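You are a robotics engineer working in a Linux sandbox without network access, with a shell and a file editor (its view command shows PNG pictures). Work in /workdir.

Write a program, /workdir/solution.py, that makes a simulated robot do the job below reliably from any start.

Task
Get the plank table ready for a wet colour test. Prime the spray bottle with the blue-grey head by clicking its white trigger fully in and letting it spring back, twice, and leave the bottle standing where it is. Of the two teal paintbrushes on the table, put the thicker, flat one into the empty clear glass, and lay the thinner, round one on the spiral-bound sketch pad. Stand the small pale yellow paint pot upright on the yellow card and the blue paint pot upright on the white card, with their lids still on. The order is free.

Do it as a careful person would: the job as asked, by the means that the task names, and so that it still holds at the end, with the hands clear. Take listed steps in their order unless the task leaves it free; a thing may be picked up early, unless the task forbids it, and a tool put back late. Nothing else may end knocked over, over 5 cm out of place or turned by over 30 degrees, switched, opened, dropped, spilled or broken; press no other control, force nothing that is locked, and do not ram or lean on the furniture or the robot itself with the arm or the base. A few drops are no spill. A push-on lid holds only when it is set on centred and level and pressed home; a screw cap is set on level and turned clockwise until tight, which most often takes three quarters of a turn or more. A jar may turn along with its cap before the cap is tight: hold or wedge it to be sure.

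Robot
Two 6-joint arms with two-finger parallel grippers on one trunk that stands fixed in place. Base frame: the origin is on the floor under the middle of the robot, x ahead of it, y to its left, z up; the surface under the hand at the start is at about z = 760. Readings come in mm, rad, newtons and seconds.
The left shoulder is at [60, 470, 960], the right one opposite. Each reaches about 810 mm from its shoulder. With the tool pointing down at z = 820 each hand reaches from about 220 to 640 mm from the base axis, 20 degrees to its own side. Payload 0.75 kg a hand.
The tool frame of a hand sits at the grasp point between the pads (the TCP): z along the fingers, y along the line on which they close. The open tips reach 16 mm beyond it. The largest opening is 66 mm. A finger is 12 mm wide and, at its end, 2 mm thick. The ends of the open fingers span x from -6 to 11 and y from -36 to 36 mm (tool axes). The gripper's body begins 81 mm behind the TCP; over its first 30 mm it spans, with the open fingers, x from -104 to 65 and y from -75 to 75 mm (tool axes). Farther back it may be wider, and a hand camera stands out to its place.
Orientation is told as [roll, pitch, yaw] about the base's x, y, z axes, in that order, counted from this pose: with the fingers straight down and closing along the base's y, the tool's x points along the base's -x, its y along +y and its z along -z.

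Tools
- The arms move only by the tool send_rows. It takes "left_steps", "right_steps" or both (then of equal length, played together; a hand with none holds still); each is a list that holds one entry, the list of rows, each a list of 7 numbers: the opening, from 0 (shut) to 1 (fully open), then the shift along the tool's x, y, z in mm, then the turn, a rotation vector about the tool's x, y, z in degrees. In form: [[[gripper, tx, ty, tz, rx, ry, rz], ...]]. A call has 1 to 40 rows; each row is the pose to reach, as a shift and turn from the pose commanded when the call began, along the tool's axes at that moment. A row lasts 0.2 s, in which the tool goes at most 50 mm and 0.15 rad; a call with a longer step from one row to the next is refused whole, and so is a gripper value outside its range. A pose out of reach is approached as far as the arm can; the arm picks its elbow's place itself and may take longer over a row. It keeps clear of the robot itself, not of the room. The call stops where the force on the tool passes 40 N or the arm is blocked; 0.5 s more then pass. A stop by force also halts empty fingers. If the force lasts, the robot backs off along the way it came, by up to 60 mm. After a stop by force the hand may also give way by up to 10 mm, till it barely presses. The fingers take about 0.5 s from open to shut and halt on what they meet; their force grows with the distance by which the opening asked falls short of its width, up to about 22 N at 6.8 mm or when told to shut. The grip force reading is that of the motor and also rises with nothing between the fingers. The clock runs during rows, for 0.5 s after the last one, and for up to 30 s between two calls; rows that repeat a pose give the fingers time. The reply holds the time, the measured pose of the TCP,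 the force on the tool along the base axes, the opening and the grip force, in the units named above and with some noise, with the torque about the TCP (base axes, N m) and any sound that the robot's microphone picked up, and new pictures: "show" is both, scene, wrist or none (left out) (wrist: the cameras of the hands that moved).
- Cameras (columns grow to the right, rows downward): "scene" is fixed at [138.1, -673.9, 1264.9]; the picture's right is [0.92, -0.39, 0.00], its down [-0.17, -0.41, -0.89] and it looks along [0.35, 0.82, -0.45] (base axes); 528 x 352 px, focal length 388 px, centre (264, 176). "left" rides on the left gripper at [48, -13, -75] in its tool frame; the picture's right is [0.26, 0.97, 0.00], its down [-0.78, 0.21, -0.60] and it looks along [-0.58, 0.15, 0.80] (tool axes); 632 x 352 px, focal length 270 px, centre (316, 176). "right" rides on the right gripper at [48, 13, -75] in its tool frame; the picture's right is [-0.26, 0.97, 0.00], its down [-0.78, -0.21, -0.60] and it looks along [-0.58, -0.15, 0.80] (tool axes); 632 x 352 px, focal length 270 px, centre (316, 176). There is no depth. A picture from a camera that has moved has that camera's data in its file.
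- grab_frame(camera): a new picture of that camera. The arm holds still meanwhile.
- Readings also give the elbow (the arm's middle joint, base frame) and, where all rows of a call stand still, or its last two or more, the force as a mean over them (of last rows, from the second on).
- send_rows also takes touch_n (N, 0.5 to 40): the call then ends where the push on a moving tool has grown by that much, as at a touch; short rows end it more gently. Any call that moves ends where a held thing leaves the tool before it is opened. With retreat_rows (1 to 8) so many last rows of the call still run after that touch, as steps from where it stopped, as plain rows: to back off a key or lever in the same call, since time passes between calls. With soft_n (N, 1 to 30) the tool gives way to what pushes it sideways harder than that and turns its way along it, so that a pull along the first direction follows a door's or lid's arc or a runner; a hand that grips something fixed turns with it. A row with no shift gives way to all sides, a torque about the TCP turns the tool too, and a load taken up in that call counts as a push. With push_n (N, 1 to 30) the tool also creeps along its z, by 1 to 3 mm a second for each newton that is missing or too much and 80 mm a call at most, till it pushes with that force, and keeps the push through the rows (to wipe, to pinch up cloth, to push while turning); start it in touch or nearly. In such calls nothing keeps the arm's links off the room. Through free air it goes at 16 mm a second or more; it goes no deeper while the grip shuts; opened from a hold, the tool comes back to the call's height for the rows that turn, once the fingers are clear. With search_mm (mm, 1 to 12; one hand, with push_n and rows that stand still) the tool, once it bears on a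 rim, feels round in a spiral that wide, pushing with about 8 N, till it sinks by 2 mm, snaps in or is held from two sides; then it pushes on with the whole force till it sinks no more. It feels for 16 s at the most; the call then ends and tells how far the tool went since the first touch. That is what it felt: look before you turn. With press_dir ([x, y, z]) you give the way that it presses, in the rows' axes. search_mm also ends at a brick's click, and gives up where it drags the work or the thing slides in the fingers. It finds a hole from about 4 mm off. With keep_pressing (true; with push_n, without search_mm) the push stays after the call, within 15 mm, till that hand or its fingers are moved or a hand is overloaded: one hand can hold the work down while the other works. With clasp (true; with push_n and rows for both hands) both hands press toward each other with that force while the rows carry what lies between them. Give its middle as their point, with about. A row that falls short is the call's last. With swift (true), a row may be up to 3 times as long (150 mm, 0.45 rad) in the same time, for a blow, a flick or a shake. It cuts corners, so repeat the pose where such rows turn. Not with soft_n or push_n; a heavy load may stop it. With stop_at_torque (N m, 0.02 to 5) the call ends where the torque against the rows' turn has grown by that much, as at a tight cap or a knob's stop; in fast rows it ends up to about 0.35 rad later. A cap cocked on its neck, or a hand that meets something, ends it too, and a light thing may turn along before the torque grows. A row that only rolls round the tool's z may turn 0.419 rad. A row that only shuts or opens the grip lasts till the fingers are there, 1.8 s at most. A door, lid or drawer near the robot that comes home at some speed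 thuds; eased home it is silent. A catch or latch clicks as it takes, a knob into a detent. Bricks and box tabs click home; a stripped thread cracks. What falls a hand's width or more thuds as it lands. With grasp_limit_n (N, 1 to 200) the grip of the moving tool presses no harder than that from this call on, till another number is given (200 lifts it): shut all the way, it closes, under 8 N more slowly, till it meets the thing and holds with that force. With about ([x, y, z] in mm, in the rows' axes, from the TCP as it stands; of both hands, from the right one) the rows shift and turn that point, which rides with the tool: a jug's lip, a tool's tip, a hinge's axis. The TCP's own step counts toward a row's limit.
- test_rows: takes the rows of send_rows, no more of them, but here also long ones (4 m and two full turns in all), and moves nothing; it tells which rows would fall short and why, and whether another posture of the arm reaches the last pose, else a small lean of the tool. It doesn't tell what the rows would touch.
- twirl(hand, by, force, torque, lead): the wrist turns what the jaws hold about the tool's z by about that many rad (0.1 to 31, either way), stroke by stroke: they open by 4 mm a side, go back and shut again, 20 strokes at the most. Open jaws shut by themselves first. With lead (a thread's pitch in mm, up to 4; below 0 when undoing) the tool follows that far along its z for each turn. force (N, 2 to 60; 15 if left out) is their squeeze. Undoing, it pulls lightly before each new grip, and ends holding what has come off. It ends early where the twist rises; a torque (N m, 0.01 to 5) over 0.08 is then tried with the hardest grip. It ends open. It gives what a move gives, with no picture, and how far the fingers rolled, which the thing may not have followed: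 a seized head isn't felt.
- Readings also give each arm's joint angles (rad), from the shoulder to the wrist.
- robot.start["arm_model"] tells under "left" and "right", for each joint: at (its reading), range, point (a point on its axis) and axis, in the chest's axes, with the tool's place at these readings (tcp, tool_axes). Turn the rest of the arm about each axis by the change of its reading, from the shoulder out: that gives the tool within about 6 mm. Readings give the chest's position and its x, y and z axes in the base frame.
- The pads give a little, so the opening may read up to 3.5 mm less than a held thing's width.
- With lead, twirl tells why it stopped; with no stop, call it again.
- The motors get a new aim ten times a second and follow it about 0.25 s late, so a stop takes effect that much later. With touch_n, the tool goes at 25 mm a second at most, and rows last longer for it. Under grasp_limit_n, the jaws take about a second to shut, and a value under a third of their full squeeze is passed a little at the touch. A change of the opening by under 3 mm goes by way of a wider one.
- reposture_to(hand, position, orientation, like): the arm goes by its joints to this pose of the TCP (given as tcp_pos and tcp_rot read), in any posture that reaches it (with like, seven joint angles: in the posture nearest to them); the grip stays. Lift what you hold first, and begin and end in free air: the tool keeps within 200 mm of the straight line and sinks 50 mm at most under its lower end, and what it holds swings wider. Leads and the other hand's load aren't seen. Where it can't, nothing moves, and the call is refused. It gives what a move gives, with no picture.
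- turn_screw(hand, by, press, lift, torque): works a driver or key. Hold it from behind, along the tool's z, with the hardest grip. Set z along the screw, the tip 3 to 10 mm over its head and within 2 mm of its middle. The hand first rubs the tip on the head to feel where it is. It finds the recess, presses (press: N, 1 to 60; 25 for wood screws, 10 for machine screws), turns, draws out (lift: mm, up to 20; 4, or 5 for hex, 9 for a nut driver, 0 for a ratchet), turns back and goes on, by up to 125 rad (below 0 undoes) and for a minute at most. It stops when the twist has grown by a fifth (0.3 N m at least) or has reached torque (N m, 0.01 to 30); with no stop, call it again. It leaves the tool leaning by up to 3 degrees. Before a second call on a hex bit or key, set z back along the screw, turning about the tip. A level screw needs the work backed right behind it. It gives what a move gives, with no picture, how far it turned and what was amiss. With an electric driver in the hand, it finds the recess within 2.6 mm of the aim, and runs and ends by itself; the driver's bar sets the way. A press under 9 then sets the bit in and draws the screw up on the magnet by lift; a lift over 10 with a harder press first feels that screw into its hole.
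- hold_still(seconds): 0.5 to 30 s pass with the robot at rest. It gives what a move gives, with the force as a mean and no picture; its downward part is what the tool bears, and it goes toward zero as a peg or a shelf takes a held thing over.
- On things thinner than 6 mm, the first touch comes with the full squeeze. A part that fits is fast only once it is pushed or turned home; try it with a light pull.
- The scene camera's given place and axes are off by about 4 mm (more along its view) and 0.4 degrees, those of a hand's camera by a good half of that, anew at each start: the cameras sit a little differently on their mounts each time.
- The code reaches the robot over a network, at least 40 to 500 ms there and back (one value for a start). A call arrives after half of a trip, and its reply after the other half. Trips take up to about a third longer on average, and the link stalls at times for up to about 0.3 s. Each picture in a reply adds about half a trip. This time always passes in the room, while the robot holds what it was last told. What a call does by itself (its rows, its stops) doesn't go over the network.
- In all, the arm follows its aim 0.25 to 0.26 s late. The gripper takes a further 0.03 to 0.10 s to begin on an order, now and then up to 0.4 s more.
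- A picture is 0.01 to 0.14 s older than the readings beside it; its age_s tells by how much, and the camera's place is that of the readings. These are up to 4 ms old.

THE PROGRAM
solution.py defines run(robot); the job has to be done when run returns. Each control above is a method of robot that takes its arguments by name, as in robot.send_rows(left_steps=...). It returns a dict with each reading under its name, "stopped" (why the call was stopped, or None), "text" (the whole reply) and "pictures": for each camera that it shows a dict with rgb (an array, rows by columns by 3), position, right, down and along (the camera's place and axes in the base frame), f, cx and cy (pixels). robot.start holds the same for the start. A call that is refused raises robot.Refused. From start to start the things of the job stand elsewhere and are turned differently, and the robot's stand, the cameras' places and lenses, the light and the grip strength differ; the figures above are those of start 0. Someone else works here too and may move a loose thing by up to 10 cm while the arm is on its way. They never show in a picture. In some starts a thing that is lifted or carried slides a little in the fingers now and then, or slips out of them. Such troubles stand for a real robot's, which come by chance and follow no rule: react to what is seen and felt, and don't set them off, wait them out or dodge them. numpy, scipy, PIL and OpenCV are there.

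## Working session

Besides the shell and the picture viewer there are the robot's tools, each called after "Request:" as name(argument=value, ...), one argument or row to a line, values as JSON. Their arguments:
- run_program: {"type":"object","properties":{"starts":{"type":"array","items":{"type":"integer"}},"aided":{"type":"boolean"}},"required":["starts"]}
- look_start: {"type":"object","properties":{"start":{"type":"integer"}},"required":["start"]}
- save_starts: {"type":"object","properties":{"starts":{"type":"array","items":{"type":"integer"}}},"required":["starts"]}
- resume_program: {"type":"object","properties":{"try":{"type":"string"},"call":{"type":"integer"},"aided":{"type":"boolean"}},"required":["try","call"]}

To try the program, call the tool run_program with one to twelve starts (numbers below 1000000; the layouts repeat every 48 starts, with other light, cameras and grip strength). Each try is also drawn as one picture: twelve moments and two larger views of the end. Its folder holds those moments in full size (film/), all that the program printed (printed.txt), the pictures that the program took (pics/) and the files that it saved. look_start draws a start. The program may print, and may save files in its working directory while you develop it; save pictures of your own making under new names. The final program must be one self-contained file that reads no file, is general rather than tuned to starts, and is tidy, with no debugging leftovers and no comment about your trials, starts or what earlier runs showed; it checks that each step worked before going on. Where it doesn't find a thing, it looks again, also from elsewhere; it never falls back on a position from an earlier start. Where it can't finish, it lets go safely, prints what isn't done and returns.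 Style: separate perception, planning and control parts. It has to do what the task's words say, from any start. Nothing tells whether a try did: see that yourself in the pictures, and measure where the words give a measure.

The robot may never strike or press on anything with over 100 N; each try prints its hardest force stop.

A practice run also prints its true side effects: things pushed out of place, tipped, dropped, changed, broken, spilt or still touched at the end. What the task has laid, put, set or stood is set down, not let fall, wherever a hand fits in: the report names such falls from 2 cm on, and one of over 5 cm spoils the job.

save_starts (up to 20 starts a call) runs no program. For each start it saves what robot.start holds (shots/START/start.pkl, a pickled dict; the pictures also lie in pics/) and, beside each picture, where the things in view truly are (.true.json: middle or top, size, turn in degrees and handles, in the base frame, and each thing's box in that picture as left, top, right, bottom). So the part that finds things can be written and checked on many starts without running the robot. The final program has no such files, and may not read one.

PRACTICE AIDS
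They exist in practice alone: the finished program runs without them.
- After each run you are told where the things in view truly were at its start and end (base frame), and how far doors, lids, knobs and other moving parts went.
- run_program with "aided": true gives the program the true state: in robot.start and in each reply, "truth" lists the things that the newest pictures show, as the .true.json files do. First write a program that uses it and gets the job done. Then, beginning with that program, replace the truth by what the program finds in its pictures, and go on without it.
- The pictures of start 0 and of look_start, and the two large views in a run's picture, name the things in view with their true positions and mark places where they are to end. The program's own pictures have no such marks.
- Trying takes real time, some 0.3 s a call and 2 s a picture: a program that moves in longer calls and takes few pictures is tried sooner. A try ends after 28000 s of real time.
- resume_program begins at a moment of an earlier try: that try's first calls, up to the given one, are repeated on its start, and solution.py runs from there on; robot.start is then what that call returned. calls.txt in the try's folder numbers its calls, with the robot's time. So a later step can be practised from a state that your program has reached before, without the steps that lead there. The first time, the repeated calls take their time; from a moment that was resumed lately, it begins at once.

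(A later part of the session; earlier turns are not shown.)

```bash
cd /workdir; cat src/p3_detect.py
```

```text
# ======================================================================================
# Perception: the things
# ======================================================================================

# A tint is log(red / green), log(blue / green) and log brightness, each less that of the wood
# in the same picture. A colour is a usual tint and how far from it the colour still counts.
COLOURS = {
    "white": ((-0.11, 0.10, 0.78), (0.15, 0.14, 0.45)),
    "pale": ((-0.15, 0.11, 0.75), (0.21, 0.17, 0.45)),
    "yellow": ((-0.10, -0.18, 0.68), (0.15, 0.15, 0.48)),
    "cream": ((-0.06, -0.09, 0.65), (0.14, 0.12, 0.45)),
    "blue": ((-0.57, 0.43, 0.40), (0.32, 0.22, 0.55)),
    "blue-grey": ((-0.26, 0.27, 0.05), (0.23, 0.21, 0.62)),
    "teal": ((-0.53, 0.08, 0.37), (0.30, 0.22, 0.85)),
    "gold": ((0.08, -0.48, 0.35), (0.27, 0.34, 0.85)),
}
SEARCH_RADIUS = 150.0


def plan_values(plan, points):
    return sample(plan, (points[..., :2] - PLAN_CORNER)[..., ::-1])


def peaks(plan, least, spacing):
    """The places of a plan's local maxima, the highest first."""
    cells = np.argwhere((plan > least) & (plan == ndimage.maximum_filter(plan, 2 * spacing + 1)))
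    return cells[np.argsort(-plan[tuple(cells.T)])] + PLAN_CORNER


class Sight:
    """What some located pictures show together, near a given place or anywhere."""

    def __init__(self, pictures, table, near=None):
        self.pictures = pictures
        self.region = cv2.distanceTransform(np.uint8(~table), cv2.DIST_L2, 3) < 130
        if near is not None:
            self.region &= plan_distance(near) < SEARCH_RADIUS
        self.tints = [self.tint(picture) for picture in pictures]
        self.plans = {}

    @staticmethod
    def tint(picture):
        red, green, blue = cv2.split(np.log((picture.rgb + np.float32(4))
                                            / (picture.wood_colour + np.float32(4))))
        return cv2.merge([red - green, blue - green, (red + green + blue) / 3])

    def likeness(self, colour):
        """For each picture: 1 where it has the colour, -1 where not, 0 on the fingers."""
        usual, spread = np.float32(COLOURS[colour])
        return [np.clip(3 * (1 - norm((tint - usual) / spread)), -1, 1) * picture.free
                for tint, picture in zip(self.tints, self.pictures)]

    def merge(self, plans, z):
        """One plan of many, trusting nearer views more, and a plan of what was seen at all."""
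        total, weights = 0.0, np.float32(0.002)
        for picture, plan in zip(self.pictures, plans):
            distance = plan_distance(picture.pose.p) ** 2 + np.float32(picture.pose.p[2] - z) ** 2
            weight = (picture.from_above(picture.free, z) > 0.99) * (250 ** 2 / distance) ** 2
            total, weights = total + (plan.T * weight.T).T, weights + weight
        return (total.T / weights.T).T, 1 - 0.002 / weights

    def plan(self, colour, z):
        if (colour, z) not in self.plans:
            self.plans[colour, z] = self.merge(
                (picture.from_above(image, z)
                 for picture, image in zip(self.pictures, self.likeness(colour))), z)
        return self.plans[colour, z]

    def roundness(self, z, inner, outer):
        """A plan of how well the edges in a ring about each spot run round that spot."""
        if ("edges", z) not in self.plans:
            self.plans["edges", z] = self.merge(
                (self.edges(picture.from_above(tint[..., 2], z))
                 for picture, tint in zip(self.pictures, self.tints)), z)
        edges = self.plans["edges", z][0]
        x, y = np.mgrid[-outer:outer + 1, -outer:outer + 1]
        ring = (np.hypot(x, y) >= inner) & (np.hypot(x, y) <= outer + 0.3)
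        double = 2 * np.arctan2(y, x)
        return sum(cv2.filter2D(edges[..., k].copy(), -1, np.float32(ring * wave / ring.sum()))
                   for k, wave in enumerate((np.cos(double), np.sin(double)))) * self.region

    @staticmethod
    def edges(shade):
        """The edges' direction as a vector of twice its angle, of length 1 on strong edges."""
        along_x, along_y = np.gradient(blur(shade, 0.7))
        strength = along_x ** 2 + along_y ** 2 + np.float32(0.03 ** 2)
        return cv2.merge([(along_x ** 2 - along_y ** 2) / strength,
                          2 * along_x * along_y / strength])


class Thing:
    """A thing on the table. Its own frame has the origin at table height.

    outline holds the points that a good view of it shows, and posts (x, y, radius, bottom,
    top) fill the room that it takes. pose is where it was last seen.
    """

    outline = np.zeros((1, 3))
    posts = np.zeros((0, 5))

    def __init__(self, name):
        self.name = name
        self.pose = None

    def find(self, sight):
        """Its pose, or None if the pictures do not show it."""
        raise NotImplementedError

    def placed_posts(self):
        if self.pose is None:
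            return Thing.posts
        x, y, z, radius = self.balls(self.pose).T
        half = (self.posts[:, 4] - self.posts[:, 3]) / 2
        return np.column_stack([x, y, radius, z - half, z + half])

    def balls(self, pose):
        """Balls (x, y, z, radius) that fill its room at a pose."""
        centres = np.column_stack([self.posts[:, :2], self.posts[:, 3:].mean(axis=1)])
        return np.column_stack([pose.to_base(centres), self.posts[:, 2]])


class Pot(Thing):
    """A paint pot, known by the rings on its lid and the lid's colour."""

    RADIUS, HEIGHT = 21.0, 24.0
    outline = circle(RADIUS + 6, HEIGHT, 8)
    posts = np.array([[0, 0, RADIUS, 0, HEIGHT]])
    LID_Z = TABLE_Z + HEIGHT - 1

    def __init__(self, name, colour):
        super().__init__(name)
        self.colour = colour

    @classmethod
    def lids(cls, sight):
        rings = sight.roundness(cls.LID_Z, 11, 22)
        return [climb(lambda xy: plan_values(blurred, xy), place, [0.5, 0.5], 2)[0]
                for blurred in [blur(rings, 1.5)] for place in peaks(rings, 0.3, 30)]

    def find(self, sight):
        lid = np.vstack([circle(radius) for radius in (6, 12, 17)])
        plan = sight.plan(self.colour, self.LID_Z)[0]
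        for place in self.lids(sight):
            dbg("      lid", self.name, place, round(float(plan_values(sight.roundness(self.LID_Z, 11, 22), place)), 2), round(float(plan_values(plan, lid[:, :2] + place).mean()), 2))
            if plan_values(plan, lid[:, :2] + place).mean() > 0:
                return flat_pose(place)
        return None


class Glass(Thing):
    """The clear glass, known by its rim, through which the table shows."""

    RADIUS, HEIGHT, FLOOR = 34.0, 75.0, 8.0
    outline = circle(RADIUS + 4, HEIGHT, 10)
    posts = np.array([[0, 0, RADIUS, 0, HEIGHT]])

    def find(self, sight):
        rim, inside, outside = (sight.roundness(TABLE_Z + self.HEIGHT, radius, radius + 5)
                                for radius in (30, 22, 38))
        rings = blur(rim - (inside + outside) / 2, 0.7)
        pale = sight.plan("pale", TABLE_Z + self.HEIGHT)[0]
        dbg("      rims", [(p.tolist(), round(float(plan_values(rings, p)), 2)) for p in peaks(rings, 0.15, 30)[:3]])
        for place in peaks(rings, 0.27, 30):
            if plan_values(pale, circle(24)[:, :2] + place).mean() < 0.3:
                return flat_pose(place)
        return None


class FlatThing(Thing):
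    """A thing known by a pattern of colours on a level plane.

    The pattern's parts are (colour, points, weight), with a weight below zero where the colour
    must be absent. The first part's colour covers the origin.
    """

    pattern = ()
    height = 0.0
    level = TABLE_Z
    least_agreement = 0.66

    def plans(self, sight):
        return [blur(cv2.merge(sight.plan(colour, self.level + self.height)), 0.8)
                for colour, _, _ in self.pattern]

    def match(self, plans, pose):
        """How well the pattern's visible share agrees with the plans, and that share."""
        score, seen = sum(plan_values(plan, pose.to_base(points)).mean(0) * [weight, abs(weight)]
                          for plan, (_, points, weight) in zip(plans, self.pattern))
        return score / (seen + 0.02), seen

    def stays(self, sight):
        """Whether the little that may be in view looks as if it had not been moved."""
        agrees, seen = self.match(self.plans(sight), self.pose)
        dbg("      stays", self.name, round(float(agrees), 2), round(float(seen), 2))
        return agrees > 0.4 and seen > 0.1

    def find(self, sight):
        plans = self.plans(sight)
        best, best_score = None, 0.3
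        for rough in self.rough_places([plan[..., 0] for plan in plans], sight.region):
            place, _ = climb(lambda place: self.match(plans, flat_pose(place[:2], place[2]))[0],
                             rough, [2.0, 2.0, 2 * DEG], 3)
            pose = flat_pose(place[:2], place[2], self.level)
            agrees, seen = self.match(plans, pose)
            score = agrees * seen
            dbg("      flat", self.name, place[:2], round(place[2] / DEG), round(float(agrees), 2), round(float(score), 2), self.fits(pose, plans[0])) if agrees > 0.45 else 0
            if agrees > self.least_agreement and score > best_score and self.fits(pose, plans[0]):
                best, best_score = pose, score
        return best

    def fits(self, pose, plan):
        """A further test of a match, on the plan of the first colour."""
        return True

    def rough_places(self, plans, region):
        """The best few places (x, y, yaw) on a coarse grid."""
        cells = np.argwhere(((plans[0] > 0.2) & region)[::3, ::3]) * 3
        cells = cells[::len(cells) // 2500 + 1] + PLAN_CORNER
        if not len(cells):
            return []
        lenient = [cv2.dilate(blur(plan * np.sign(weight), 1), np.ones((5, 5))) * abs(weight)
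                   for plan, (_, _, weight) in zip(plans, self.pattern)]
        yaws = np.arange(0, 360, 4) * DEG
        scores = np.array([
            sum(plan_values(plan, cells[:, None] + (points @ turn(UP * yaw).T)[:, :2]).mean(1)
                for plan, (_, points, _) in zip(lenient, self.pattern)) for yaw in yaws])
        places = []
        while len(places) < 4 and scores.max() > 0.3:
            k, cell = np.unravel_index(scores.argmax(), scores.shape)
            places.append([*cells[cell], yaws[k]])
            scores[np.ix_(np.abs(wrap(yaws - yaws[k], np.pi)) < 0.3,
                          norm(cells - cells[cell]) < 40)] = 0
        return places


class Sheet(FlatThing):
    """A card or the pad's page, long side along x."""

    def __init__(self, name, colour, length, width, height):
        super().__init__(name)
        self.half = np.array([length, width]) / 2
        self.height = height
        self.outline = self.border(8, 3) + height * UP
        if height:
            self.posts = np.array([[x, y, 30, 0, 19] for x in (-60, -20, 20, 60)
                                   for y in (-33, 0, 33)], float)
        inside = lattice(*(np.linspace(-0.7, 0.7, 5)[:, None] * self.half).T)
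        self.pattern = ((colour, inside, 0.2),
                        (colour, np.vstack([self.border(-2, 7), self.border(-7, 5)]), 0.4),
                        (colour, np.vstack([self.border(3 + height / 6, 7),
                                            self.border(8 + height / 2, 5)]), -0.4))

    def border(self, outward, count):
        along = np.linspace(-0.85, 0.85, count)[:, None] * self.half
        across = np.array([[-1], [1]]) * (self.half + outward)
        return np.vstack([lattice(along[:, 0], across[:, 1]), lattice(across[:, 0], along[:, 1])])


class Brush(FlatThing):
    """A teal brush along x, with the bristles' tip at x = TIP and the handle's end at END."""

    TIP, END = -130.0, 59.0
    least_agreement = 0.45

    def __init__(self, name, thickness, band):
        super().__init__(name)
        self.height = thickness / 2
        self.outline = lattice(np.linspace(self.TIP + 20, self.END + 8, 8), (-10, 10), [self.height])
        self.posts = np.array([[x, 0, 8, 0, thickness] for x in np.linspace(self.TIP, self.END, 13)])
        first, last = self.TIP + np.array(band)
        xs = np.linspace(last + 3, self.END - 3, 14)
        radii = self.height * np.linspace(0.98, 0.62, 14)

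        def beside(offsets):
            return np.vstack([np.column_stack([xs, sign * offsets, 0 * xs]) for sign in (1, -1)])

        ends = lattice([last - 8, last - 4, self.END + 3, self.END + 7], (-1, 1))
        self.pattern = (
            ("teal", beside(0.65 * radii), 0.36), ("teal", beside(radii + 2), -0.3),
            ("teal", ends, -0.1),
            ("white", lattice(np.linspace(first + 3, last - 3, 5), (-1, 1)), 0.12),
            ("gold", lattice(np.linspace(self.TIP + 6, first - 5, 7), (-1, 1)), 0.12))

    def fits(self, pose, plan):
        """Tells the brushes apart by the width of the handle."""
        cuts = pose.to_base(lattice(range(-30, 20, 5), range(-12, 13)).reshape(10, 25, 3))
        widths = plan_values(plan, cuts).mean(axis=2).sum(axis=1)
        return abs(np.percentile(widths, 70) - 1.8 * self.height) < 2.7

    def find_aloft(self, sight, pose_of, ranges):
        """The best of the poses that pose_of makes of numbers in the ranges, and its score."""
        parts = [([blur(image, 1.2) for image in sight.likeness(colour)],
                  points * [1, 0, 1] + self.height * UP, weight)
                 for colour, points, weight in self.pattern if weight > 0]

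        def score(numbers):
            pose = pose_of(*numbers)
            return sum(weight * sample(image, picture.project(pose.to_base(points))).mean()
                       for images, points, weight in parts
                       for image, picture in zip(images, sight.pictures))

        numbers, best = climb(score, max(product(*ranges), key=score),
                              [(r[1] - r[0]) / 2 for r in ranges], 3)
        best /= len(sight.pictures) * sum(weight for _, _, weight in parts)
        dbg("      aloft", numbers, round(best, 2))
        return pose_of(*numbers), best

    def find_in_hand(self, sight, expected, pinch):
        """Its pose after it has perhaps slid and swung between the pads, or None."""
        def pose_of(slide, swing, drop):
            about = Pose(pinch, expected.R)
            moved = about @ Pose(np.array([slide, 0, drop]), turn(Y_AXIS * swing * DEG))
            return moved @ about.inverse() @ expected

        pose, score = self.find_aloft(sight, pose_of, (range(-36, 37, 6), range(-100, 101, 4),
                                                       (-3, 0, 3)))
        return pose if score > 0.1 else None

    def find_in_glass(self, sight, glass):
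        """Its pose, leaning on the rim with its bristles on the glass's floor, or None."""
        def pose_of(way, lean, foot):
            R = turn(UP * way * DEG) @ turn(Y_AXIS * (lean - 90) * DEG)
            tip = glass.p + Glass.FLOOR * UP - foot * heading(way * DEG)
            return Pose(tip - R @ [self.TIP, 0, self.height], R)

        pose, score = self.find_aloft(sight, pose_of, (range(0, 360, 5), range(20, 45, 4),
                                                       (12, 19, 26)))
        return pose if score > 0.1 and pose.R[2, 0] > 0.5 else None


def rounded_box(low, high, radius=3.0):
    corners = lattice(*np.array([low, high]).T + [radius, -radius])
    return (corners[:, None] + radius * BALL).reshape(-1, 3)


def rod(start, end, radius):
    return np.vstack([start + radius * BALL, end + radius * BALL])


class Bottle(Thing):
    """The spray bottle, nozzle along x, known by the outlines of its convex parts."""

    HEAD = (rounded_box([-25.5, -10.5, 175], [12.5, 10.5, 208.5]),
            rounded_box([5, -8, 193], [47.5, 8, 209]),
            np.vstack([circle(15.3, 158.5), circle(15.3, 175)]))
    PALE_PARTS = (rod([36.3, 0, 190], [39, 0, 164.5], 5), rod([39, 0, 164.5], [44.8, 0, 148.5], 5),
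                  rod([50, 0, 201], [53, 0, 201], 6),
                  np.vstack([circle(32.3, 2), circle(32.3, 117)]),
                  np.vstack([circle(32.3, 117), circle(11.3, 149), circle(11.3, 159)]))
    COLLAR_BACK, TRIGGER_FRONT, TRIGGER_HEIGHT = -15.5, 45.0, 162.0
    outline = np.array([[-28, 0, 175], [-28, 0, 208], [60, 0, 208], [50, 0, 145], [0, 0, 160],
                        [0, 0, 120], [0, 0, 60]], float)
    posts = np.array([[0, 0, 33, 0, 125], [0, 0, 22, 125, 145], [0, 0, 16, 145, 175],
                      [-14, 0, 14, 175, 209], [6, 0, 12, 175, 209], [25, 0, 11, 192, 209],
                      [49, 0, 11, 192, 209], [42, 0, 8, 143, 192]], float)

    def find(self, sight):
        evidence = sum(blur(sight.plan(colour, TABLE_Z + z)[0], 6) for colour, z in (
            ("pale", 30), ("pale", 80), ("pale", 125), ("blue-grey", 170), ("blue-grey", 198)))
        views = list(zip(sight.pictures, sight.likeness("blue-grey"), sight.likeness("pale")))
        best, best_score = None, 0.0
        for place in peaks(evidence * sight.region, 0.5, 25)[:2]:
            head = flat_pose(place).to_base(self.outline)
            shown = sorted(views, key=lambda view: -view[0].sees(head).sum())[:3]

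            def score(place):
                return sum(self.overlap(view, flat_pose(place[:2], place[2])) for view in shown)

            rough = [climb(lambda place: score(place)[0], [*place, yaw], [6.0, 6.0, 20 * DEG], 1)
                     for yaw in np.arange(0, 360, 90) * DEG]
            place, _ = climb(lambda place: score(place)[0], max(rough, key=lambda r: r[1])[0],
                             [2.0, 2.0, 4 * DEG], 4)
            total, head_total, head_area = score(place)
            dbg("      bottle", place[:2], round(place[2] / DEG), round(total), round(head_total), round(head_area))
            if head_area > 300 and head_total > 0.4 * head_area and total > best_score:
                best, best_score = flat_pose(place[:2], place[2]), total
        return best

    def overlap(self, view, pose):
        """How well the outlines cover their colours: in all, for the head, and its area."""
        picture, blue_grey, pale = view
        head, rest = (self.silhouette(picture, pose, parts)
                      for parts in (self.HEAD, self.PALE_PARTS))
        on_head = np.vdot(head, blue_grey)
        return np.array([on_head + 0.4 * np.vdot(np.maximum(rest - head, 0), pale), on_head,
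                         head[picture.free].sum()])

    @staticmethod
    def silhouette(picture, pose, parts):
        mask = np.zeros(picture.free.shape, np.uint8)
        for part in parts:
            pixels = picture.project(pose.to_base(part))
            if np.abs(pixels).max() < 3000:
                cv2.fillConvexPoly(mask, cv2.convexHull(np.int32(16 * pixels)), 255, cv2.LINE_AA, 4)
        return mask * np.float32(1 / 255)


class Scene:
    """The things of the job, and the other paint pots, which must not be knocked."""

    def __init__(self):
        self.bottle = Bottle("spray bottle")
        self.glass = Glass("glass")
        self.pad = Sheet("sketch pad", "white", 146.0, 112.0, 12.0)
        self.yellow_card = Sheet("yellow card", "yellow", 127.0, 76.0, 0.0)
        self.white_card = Sheet("white card", "white", 127.0, 76.0, 0.0)
        self.yellow_pot = Pot("yellow pot", "cream")
        self.blue_pot = Pot("blue pot", "blue")
        self.flat_brush = Brush("flat brush", 14.0, (63, 94))
        self.round_brush = Brush("round brush", 8.0, (58, 84))
        self.things = list(vars(self).values())
        self.other_pots = []

    def find_all(self, sight):
        for thing in self.things:
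            thing.pose = thing.find(sight) or thing.pose
        ours = [pot.pose.p[:2] for pot in (self.yellow_pot, self.blue_pot) if pot.pose]
        self.other_pots = []
        for place in Pot.lids(sight):
            if all(norm(place - other) > 30 for other in ours):
                self.other_pots.append(Pot("paint pot", None))
                self.other_pots[-1].pose = flat_pose(place)

    def posts(self, *left_out):
        return np.vstack([thing.placed_posts() for thing in self.things + self.other_pots
                          if thing not in left_out])
```

```bash
cd /workdir; cat src/p4_plan.py src/p5_control.py
```

```text
# ======================================================================================
# Planning
# ======================================================================================

# The hand as balls (x, y, z, radius) in the tool frame; a finger's y counts from its face.
FINGER_BALLS = np.array([[2.5, 1.5, 11, 5], [3, 3, 0, 8], [3, 5, -17, 13], [4, 9, -39, 20],
                         [4, 13, -63, 27]])
BODY_BALLS = np.array([[0, -48, -105, 33], [0, -16, -105, 33], [0, 16, -105, 33],
                       [0, 48, -105, 33], [50, 0, -84, 27], [-84, 0, -126, 38],
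                       [-45, 0, -140, 28], [0, 0, -150, 42], [0, 0, -200, 48]], float)
NO_BALLS = np.zeros((0, 4))
# The bench that carries the arms.
BENCH_EDGE, BENCH_TOP = 235.0, 845.0


def gaps_to_posts(points, posts):
    """How far each point lies outside the nearest post; below zero inside."""
    beside = norm(points[..., None, :2] - posts[:, :2]) - posts[:, 2]
    above = np.maximum(points[..., None, 2] - posts[:, 4], posts[:, 3] - points[..., None, 2])
    gaps = (np.hypot(np.maximum(beside, 0), np.maximum(above, 0))
            + np.minimum(np.maximum(beside, above), 0))
    return gaps.min(axis=-1, initial=np.inf)


class Planner:
    """Finds joint angles and paths for one arm; all poses and angles are true ones."""

    JOINT_MARGIN = np.array([0.15, 0.1, 0.1, 0.2, 0.1, 0.17])
    LEAST_WRIST_BEND = 0.3
    MOST_STRETCH = 0.982
    # Ways round an obstacle: how far the arm rises, and how far it folds in.
    DETOURS = sorted(product((0, 0.04, 0.09, 0.16, 0.26, 0.4, 0.6), (0, 0.15, 0.35)), key=sum)

    def __init__(self, model):
        self.model = model
        self.kinematics = model.kinematics

    def joints(self, pose):
        """Joint angles for a pose that the arm can hold with ease, else None."""
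        arm = self.kinematics
        stretch = norm(pose.backed(arm.hand).p - arm.shoulder) / (arm.upper + arm.fore)
        q = arm.inverse(pose) if stretch < self.MOST_STRETCH else None
        return q if q is not None and q[4] > self.LEAST_WRIST_BEND and self.in_range(q) else None

    def in_range(self, q):
        return np.all((q > self.kinematics.low + self.JOINT_MARGIN)
                      & (q < self.kinematics.high - self.JOINT_MARGIN))

    def strain(self, q):
        """The cost of a stretched arm, or of a straight or far twisted wrist."""
        bend = q[2] - self.kinematics.upper_lean
        return (3 * max(0, 0.75 - bend) + 4 * max(0, 0.7 - q[4]) + max(0, abs(q[3]) - 1.7)
                + 0.3 * max(0, abs(q[5]) - 1.6))

    def balls(self, q, opening, load):
        """Centres and radii of the balls of fingers, load, hand and forearm, in this order."""
        points, _, tool = self.kinematics.chain(q)
        finger = FINGER_BALLS + [0, opening / 2, 0, 0]
        balls = np.vstack([finger, finger * [1, -1, 1, 1], load, BODY_BALLS])
        forearm = points[2] + np.arange(6)[:, None] / 5 * (points[3] - points[2])
        return np.vstack([tool.to_base(balls[:, :3]), forearm]), np.r_[balls[:, 3], [36.0] * 6]

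    def as_posts(self, q, opening, load):
        centres, radii = self.balls(q, opening, load)
        heights = centres[:, 2]
        return np.column_stack([centres[:, :2], radii, heights - radii, heights + radii])

    def clearance(self, q, posts, opening=FULL_OPENING, load=NO_BALLS, working=False):
        """The least gap of arm, hand and load to the posts, the table and the bench.

        While working, the fingers and the load may come down to the table.
        """
        centres, radii = self.balls(q, opening, load)
        over_table = centres[:, 2] - TABLE_Z
        if working:
            over_table[:2 * len(FINGER_BALLS) + len(load)] = np.inf
        over_bench = np.hypot(np.maximum(centres[:, 0] - BENCH_EDGE, 0),
                              np.maximum(centres[:, 2] - BENCH_TOP, 0))
        return (np.min([over_table, over_bench, gaps_to_posts(centres, posts)], 0) - radii).min()

    def working_cost(self, poses, posts, opening, load=NO_BALLS):
        """The cost of a short straight move through the poses, infinite if it is not safe."""
        joints = [self.joints(pose) for pose in poses]
        if any(q is None for q in joints) or np.ptp(joints, axis=0).max() > 1.0:
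            return np.inf
        gap = min(self.clearance(q, posts, opening, load, working=True) for q in joints)
        return np.inf if gap < 5 else max(0, 28 - gap) / 8 + max(map(self.strain, joints))

    def line(self, start, *poses):
        """Joint angles along straight moves of the tool through the poses, else None."""
        path, here = [start], self.kinematics.forward(start)
        for pose in poses:
            twist = pose.minus(here)
            steps = int(max(norm(twist[:3]) / 8, norm(twist[3:]) / 0.06)) + 1
            for share in np.linspace(0, 1, steps + 1)[1:]:
                q = self.kinematics.inverse(here.plus(share * twist))
                    return None
                path.append(q)
            here = pose

    def route(self, start, goal, posts, opening=FULL_OPENING, load=NO_BALLS):
        """A sweep of the joints with the least detour that keeps clear, else None."""
        def gap(q):
            return self.clearance(q, posts, opening, load)

        shares = np.linspace(0, 1, 41)
        ends = np.minimum(gap(start) + 120 * shares, gap(goal) + 120 * (1 - shares)) - 4
        wanted = np.minimum(ends, 20.0 if len(load) else 35.0)
        best, best_margin = None, -10.0
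        for rise, fold in self.DETOURS:
            ramp = 0.0 if rise == fold == 0 else 0.1
            across = np.clip((shares - ramp) / (1 - 2 * ramp), 0, 1)
            aside = np.minimum(1, 5 * np.minimum(shares, 1 - shares))
            path = (start + np.outer(across, goal - start)
                    + np.outer(aside, [0, -rise - fold, 1.3 * fold, 0, 0, 0]))
            path[:, 4] += aside * (rise - 0.3 * fold) * np.cos(path[:, 3])
            path[1:-1, 4] = np.clip(path[1:-1, 4], self.LEAST_WRIST_BEND, 2.0)
            gaps = np.array([gap(q) for q in path])
            margin = (gaps - wanted).min()
            if margin > best_margin and np.all(gaps > np.minimum(wanted, 3)):
                best, best_margin = path, margin
            if margin >= 0:
                break
        return best

    def view(self, start, points, posts, screens, earlier, opening, load):
        """The cost and joint angles of the best view of some points.

        The arm keeps clear of the posts, the screens must not hide the points, and the view
        should differ from those at the earlier camera places.
        """
        mount, centre = self.model.camera_in_tool(), points.mean(axis=0)
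        free = self.model.free_pixels(opening, load).astype(np.float32)
        outward = azimuth(centre - self.kinematics.shoulder)
        leans = [(0, 0), *product((20, 40, 60), (-60, -30, 0, 30, 60))]
        options = []
        for (tilt, side), spin in product(leans, range(-135, 181, 45)):
            R = tool_rotation(0, -tilt * DEG, outward + side * DEG) @ turn(UP * (side + spin) * DEG)
            for aim, distance in product((0.0, -0.45), (190, 250, 330, 430)):
                ray = R @ mount.R @ unit(np.array([0, aim, 1.0]))
                tool = Pose(centre - distance * ray - R @ mount.p, R)
                q = self.joints(tool) if ray[2] < -0.4 else None
                if q is None:
                    continue
                camera = tool @ mount
                lines = points + np.linspace(0.04, 0.8, 14)[:, None, None] * (camera.p - points)
                shown = (sample(free, self.model.lens.project(points, camera))
                         * (gaps_to_posts(lines, screens).min(axis=0) > 4))
                sameness = max([0, *(unit(centre - place) @ ray - 0.85 for place in earlier)])
                options.append((8 * (1 - shown.mean()) + distance / 200 + 2 * (1 + ray[2])
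                                + 15 * sameness + 0.3 * norm(q - start) + self.strain(q) / 2, q))
        for cost, q in sorted(options, key=lambda option: option[0]):
            if self.clearance(q, posts, opening, load) > 45:
                return cost, q
        return np.inf, None


def tool_at(point, rotation, depth):
    """The tool's pose that has a point between the pads, that far beyond the TCP."""
    return Pose(point - rotation @ [2.5, 0.0, depth], rotation)


@dataclass
class Goal:
    """Where a carried thing is to end, and the shift to where it waits before that."""
    cost: float
    pose: Pose
    waiting: np.ndarray


class Placing:
    """The ways to grip a thing and to put it in its place; grips are in the thing's frame."""

    HOVER = 32.0 * UP
    APPROACH = 70.0
    opening = FULL_OPENING
    width = 0.0

    def __init__(self, thing, target):
        self.thing, self.target = thing, target

    def grips(self):
        """Pairs of a cost and a pose of the tool."""
        raise NotImplementedError

    def goals(self):
        raise NotImplementedError

    def best_goal(self, planner, start, held, posts, limit=np.inf):
        """The cost and the best goal for the thing held at this pose in the tool frame."""
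        load, grip = self.thing.balls(held), held.inverse()
        best = limit, None
        for goal in sorted(self.goals(), key=lambda goal: goal.cost):
            tool = goal.pose @ grip
            q = planner.joints(tool) if goal.cost < best[0] else None
            if q is None:
                continue
            cost = goal.cost + 0.3 * norm(q - start)
            if cost < best[0]:
                cost += planner.working_cost(
                    [tool.shifted(goal.waiting), tool, tool.backed(self.APPROACH)], posts,
                    self.opening, load)
                best = min(best, (cost, goal), key=lambda option: option[0])
        return best if best[1] else (np.inf, None)

    def best_grip(self, planner, start, pick_posts, put_posts):
        """The cost and the best grip from which a goal can be reached too."""
        options = []
        for cost, grip in self.grips():
            tool = self.thing.pose @ grip
            cost += planner.working_cost([tool.backed(self.APPROACH), tool,
                                          tool.shifted(self.HOVER)], pick_posts, self.opening)
            if cost < np.inf:
                q = planner.joints(tool)
                options.append((cost + 0.1 * norm(q - start), q, grip))
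        best = np.inf, None
        for cost, q, grip in sorted(options, key=lambda option: option[0]):
            if cost < best[0]:
                cost += self.best_goal(planner, q, grip.inverse(), put_posts, best[0] - cost)[0]
                best = min(best, (cost, grip), key=lambda option: option[0])
        return best


class PotOnCard(Placing):
    width = 2 * Pot.RADIUS

    def grips(self):
        return [(abs(tilt) / 20, tool_at(13.5 * UP, tool_rotation(0, tilt * DEG, yaw * DEG), 6))
                for tilt, yaw in product((0, -12, 12, -24, 24, -36), range(0, 360, 15))]

    def goals(self):
        return [Goal(abs(x) / 15, self.target.pose @ flat_pose([x, 0], yaw * DEG, 0.0), self.HOVER)
                for x, yaw in product((0, -15, 15, -30, 30), range(0, 360, 15))]

    def holds(self):
        offset = self.target.pose.to_local(self.thing.pose.p)[:2]
        return np.all(np.abs(offset) < self.target.half - Pot.RADIUS)


class BrushPlacing(Placing):
    opening = 36.0
    # Places along the brush for the fingers, each with its cost.
    spots = ()

    @property
    def width(self):
        return 1.85 * self.thing.height

    def grips(self):
        height = self.thing.height
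        return [(cost + abs(tilt) / 40 + abs(roll) / 8,
                 tool_at(np.array([x, 0, height]),
                         turn(X_AXIS * roll * DEG) @ tool_rotation(0, tilt * DEG, yaw),
                         15.5 - 0.8 * height - abs(tilt) / 20))
                for (x, cost), tilt, roll, yaw in product(
                    self.spots, (0, -15, 15, -30, 30, -40), (0, -12, 12, -22, 22), (0, np.pi))]


class BrushOnPad(BrushPlacing):
    """The brush is longer than the page. It is laid aslant, where it misses the spiral."""

    spots = ((-45, 0.0), (-60, 0.2), (-25, 0.5), (-75, 0.8))

    def goals(self):
        middle = np.array([(Brush.TIP + Brush.END) / 2, 0, self.thing.height])
        goals = []
        for slant, sign, end, roll, shift in product((44, 58, 74, 90), (1, -1), (0, 180),
                                                     (0, -15, 15, -28, 28), (0, -12, 12)):
            R = turn(UP * (sign * slant + end) * DEG) @ turn(X_AXIS * roll * DEG)
            place = np.array([0, shift, self.target.height + self.thing.height])
            goals.append(Goal((slant - 44) / 30 + abs(roll) / 15 + abs(shift) / 10,
                              self.target.pose @ Pose(place - R @ middle, R), self.HOVER))
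        return goals

    def holds(self):
        inner = self.thing.pose.to_base(lattice((-70, -15), [0]))
        return np.all(np.abs(self.target.pose.to_local(inner)[:, :2]) < self.target.half)


class BrushInGlass(BrushPlacing):
    """The brush is stood on its bristles, leaning a little, before it is let go."""

    spots = ((-16, 0.0), (-4, 0.4))

    def goals(self):
        tip = np.array([Brush.TIP, 0, self.thing.height])
        depth = Glass.HEIGHT - Glass.FLOOR
        goals = []
        for (lean, roll, cost), way in product(
                ((18, 0, 0.0), (8, 0, 0.4), (27, 0, 0.6), (10, np.pi, 1.2)), range(0, 360, 15)):
            R = turn(UP * way * DEG) @ turn(Y_AXIS * (lean - 90) * DEG) @ turn(X_AXIS * roll)
            aside = heading(way * DEG) * depth * np.tan(lean * DEG) / 2
            place = self.target.pose.p + Glass.FLOOR * UP - aside
            goals.append(Goal(cost, Pose(place - R @ tip, R), aside + (depth + 22) * UP))
        return goals


class Priming:
    """The fingers come in from the side, one behind the collar and one before the trigger."""

    APPROACH = 60.0

    def __init__(self, bottle):
        self.bottle = bottle

    def best_grip(self, planner, start, posts):
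        point = np.array([(Bottle.COLLAR_BACK + Bottle.TRIGGER_FRONT) / 2 + 0.5, 0,
                          Bottle.TRIGGER_HEIGHT])
        options = []
        for way, slant, tilt in product((0, 180), (0, -10, 10), (8, 14)):
            rotation = (turn(Y_AXIS * -8 * DEG) @ tool_rotation(0, (tilt - 90) * DEG,
                                                                (way + slant + 90) * DEG)
                        @ turn(UP * np.pi))
            grip = tool_at(point, rotation, 10)
            tool = self.bottle.pose @ grip
            cost = planner.working_cost([tool.backed(self.APPROACH), tool], posts, FULL_OPENING)
            if cost < np.inf:
                options.append((cost + abs(slant) / 4 + tilt / 6
                                + 0.2 * norm(planner.joints(tool) - start), grip))
        return min(options, key=lambda option: option[0], default=(np.inf, None))


# ======================================================================================
# Control
# ======================================================================================

class Setback(Exception):
    """A step did not go as planned; it may be tried again."""


class Arm:
    """One soft arm. Its joints trail their command by an amount that depends on the way they
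    last turned; that lag is measured after each move and commanded in advance on the next."""

    USUAL_LAG = np.array([[4, 24, 10, 6, 5, 5], [-4, -10, -8, -4, -5, -5]]) / 1000
    ROW_SHIFT, ROW_TURN = 46.0, 0.135

    def __init__(self, model):
        self.hand = model.hand
        self.model = model
        self.kinematics = model.kinematics
        self.planner = Planner(model)
        self.lag = self.USUAL_LAG.copy()
        self.grip = 1.0
        self.load = NO_BALLS
        self.read_joints = self.read_pose = self.commanded = self.opening = self.way = None

    def read(self, reply):
        self.opening = reply[self.hand + "_opening"]
        self.read_pose = Pose(np.array(reply[self.hand + "_tcp_pos"], float),
                              tool_rotation(*reply[self.hand + "_tcp_rot"]))
        told = (np.array(reply[self.hand + "_joint angles"])[Kinematics.MOVING_JOINTS]
                * self.kinematics.signs)
        fine = self.kinematics.inverse(self.read_pose)
        self.read_joints = fine if fine is not None and np.abs(fine - told).max() < 0.02 else told

    @property
    def joints(self):
        return self.read_joints + self.model.reading_error(self.read_joints)

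    @property
    def pose(self):
        return self.kinematics.forward(self.joints)

    @property
    def posts(self):
        return self.planner.as_posts(self.joints, self.opening, self.load)

    def commands(self, path, speed):
        """Joint commands, one a row, that take the arm smoothly along a path of true angles."""
        places = np.array([self.kinematics.forward(q).p for q in path])
        lengths = np.maximum(norm(np.diff(places, axis=0)), 220 * norm(np.diff(path, axis=0)))
        along = np.r_[0, np.cumsum(lengths + 1e-6)]
        rows = int(along[-1] / (0.2 * speed) * 1.3) + 2
        phase = np.arange(1, rows + 1) / rows
        eased = along[-1] * (phase - 0.7 * np.sin(2 * np.pi * phase) / (2 * np.pi))
        aims = np.column_stack([np.interp(eased, along, column) for column in path.T])
        aims = aims - [self.model.reading_error(q - self.model.parameters[:6]) for q in aims]

        reached, lag = self.read_joints.copy(), self.read_joints - self.commanded
        self.way = np.zeros(6)
        commands = []
        for row, aim in enumerate(aims):
            ahead = aims[min(row + 1, rows - 1)] - reached
            turning = np.abs(ahead) > 0.0009
            self.way[turning] = np.sign(ahead[turning])
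            lag = np.where(turning, np.where(ahead > 0, self.lag[1], self.lag[0]), lag)
            reached = np.where(turning, aim, reached)
            commands.append(reached - lag)
        return self.within_row_limits(commands)

    def within_row_limits(self, commands):
        rows, last = [], self.commanded
        for q in commands:
            twist = self.kinematics.forward(q).minus(self.kinematics.forward(last))
            parts = int(max(norm(twist[:3]) / self.ROW_SHIFT, norm(twist[3:]) / self.ROW_TURN)) + 1
            rows += list(np.linspace(last, q, parts + 1)[1:])
            last = q
        return rows

    def rows(self, commands, grips=None):
        origin = self.kinematics.forward(self.commanded).inverse()
        steps = [origin @ self.kinematics.forward(q) for q in commands]
        return [[float(grip), *step.p.tolist(), *(turn_vector(step.R) / DEG).tolist()]
                for grip, step in zip(grips or [self.grip] * len(steps), steps)]

    def learn_lag(self):
        lag = np.clip(self.read_joints - self.commanded,
                      self.USUAL_LAG[1] - 0.02, self.USUAL_LAG[0] + 0.02)
        for side, way in enumerate((-1, 1)):
            self.lag[side] = np.where(self.way == way, lag, self.lag[side])


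class Driver:
    """Moves both arms, works their grippers and takes located pictures."""

    FAST, STEADY, SLOW = 130.0, 70.0, 25.0
    ROWS_A_CALL = 20

    def __init__(self, robot, locator):
        self.robot = robot
        self.locator = locator
        self.clicks = 0
        self.arms = {hand: Arm(locator.models[hand]) for hand in HANDS}
        self.read(robot.start)
        for arm in self.arms.values():
            self.command_in_place(arm)

    def other(self, arm):
        return next(other for other in self.arms.values() if other is not arm)

    def read(self, reply):
        self.reply = reply
        self.clicks += str(reply.get("heard")).count("click")
        for arm in self.arms.values():
            arm.read(reply)

    def command_in_place(self, arm):
        """Makes the commanded pose, which no reading tells, equal to the pose as read."""
        arm.commanded = arm.read_joints
        try:
            self.read(self.robot.reposture_to(
                hand=arm.hand, position=self.reply[arm.hand + "_tcp_pos"],
                orientation=self.reply[arm.hand + "_tcp_rot"],
                like=self.reply[arm.hand + "_joint angles"]))
        except self.robot.Refused as refusal:
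            print(f"The {arm.hand} arm kept its former command: {refusal}")

    def send(self, commands, grips=None):
        """Plays joint commands, a list for each arm; raises Setback if the robot stops."""
        count = max(len(rows) for rows in commands.values())
        commands = {arm: rows + rows[-1:] * (count - len(rows)) for arm, rows in commands.items()}
        for first in range(0, count, self.ROWS_A_CALL):
            part = slice(first, first + self.ROWS_A_CALL)
            steps = {arm.hand + "_steps": [arm.rows(rows[part], grips and grips[part])]
                     for arm, rows in commands.items()}
            try:
                self.read(self.robot.send_rows(show="none", **steps))
            except self.robot.Refused as refusal:
                raise Setback(f"a move was refused: {refusal}") from refusal
            for arm, rows in commands.items():
                arm.commanded = rows[part][-1]
            stopped = self.reply["stopped"]
            if stopped:
                for arm in commands:
                    self.command_in_place(arm)
                raise Setback(f"a move was stopped: {stopped}")

    def follow(self, paths, speed, rest=2, touching=False):
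        """Takes each arm along its path of true joint angles."""
        commands = {arm: arm.commands(path, speed) for arm, path in paths.items()}
        self.send({arm: rows + rows[-1:] * rest for arm, rows in commands.items()})
        for arm in paths:
            dbg("  move", arm.hand, arm.pose.p, "err", arm.pose.p - arm.kinematics.forward(paths[arm][-1]).p, "open", arm.opening)
            note("move", arm.hand, paths[arm][-1] - paths[arm][0], arm.way, arm.read_joints - arm.commanded, arm.joints - paths[arm][-1], touching, len(arm.load), speed, arm.joints, arm.lag.copy())
            if not touching:
                arm.learn_lag()

    def straight(self, arm, *poses, speed=STEADY, **options):
        path = arm.planner.line(arm.joints, *poses)
        if path is None:
            raise Setback(f"the {arm.hand} arm cannot reach along the planned line")
        self.follow({arm: path}, speed, **options)

    def settle(self, arm, pose, tolerance):
        """Corrects the tool's place till it is within the tolerances along its own axes."""
        for _ in range(5):
            if np.all(np.abs(pose.to_local(arm.pose.p)) < tolerance):
                break
            self.straight(arm, pose, speed=self.SLOW, rest=3)

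    def set_opening(self, arm, opening, rows=4):
        """Takes the fingers to an opening, evenly over so many rows."""
        goal = opening / FULL_OPENING
        grips = np.linspace(min(arm.opening / FULL_OPENING, 1.0), goal, rows + 1)[1:].tolist()
        arm.grip = goal
        self.send({arm: [arm.commanded] * (rows + 1)}, grips + [goal])

    def stroke(self, arm, pose, openings):
        """Moves the tool a little while the fingers pass through the openings."""
        start = arm.commanded
        end = arm.commands(arm.planner.line(arm.joints, pose), self.SLOW)[-1]
        arm.grip = openings[-1] / FULL_OPENING
        self.send({arm: list(np.linspace(start, end, len(openings) + 1)[1:])},
                  (openings / FULL_OPENING).tolist())

    def take_picture(self, arm):
        data = self.robot.grab_frame(camera=arm.hand)["pictures"][arm.hand]
        other = self.other(arm)
        centres, radii = other.planner.balls(other.joints, other.opening, NO_BALLS)
        in_the_way = np.vstack([arm.load, np.column_stack([arm.pose.to_local(centres), radii])])
        note("shot", arm.hand, arm.opening, in_the_way, arm.read_joints)
        return HandPicture(data, arm.model, arm.read_joints,
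                           arm.model.free_pixels(arm.opening, in_the_way))

    def look(self, arm):
        picture = self.take_picture(arm)
        matched = self.locator.add(picture)
        dbg("  look", arm.hand, matched, picture.pose.minus(arm.model.camera(picture.joints)) * [1, 1, 1, 57, 57, 57])
        return picture
```

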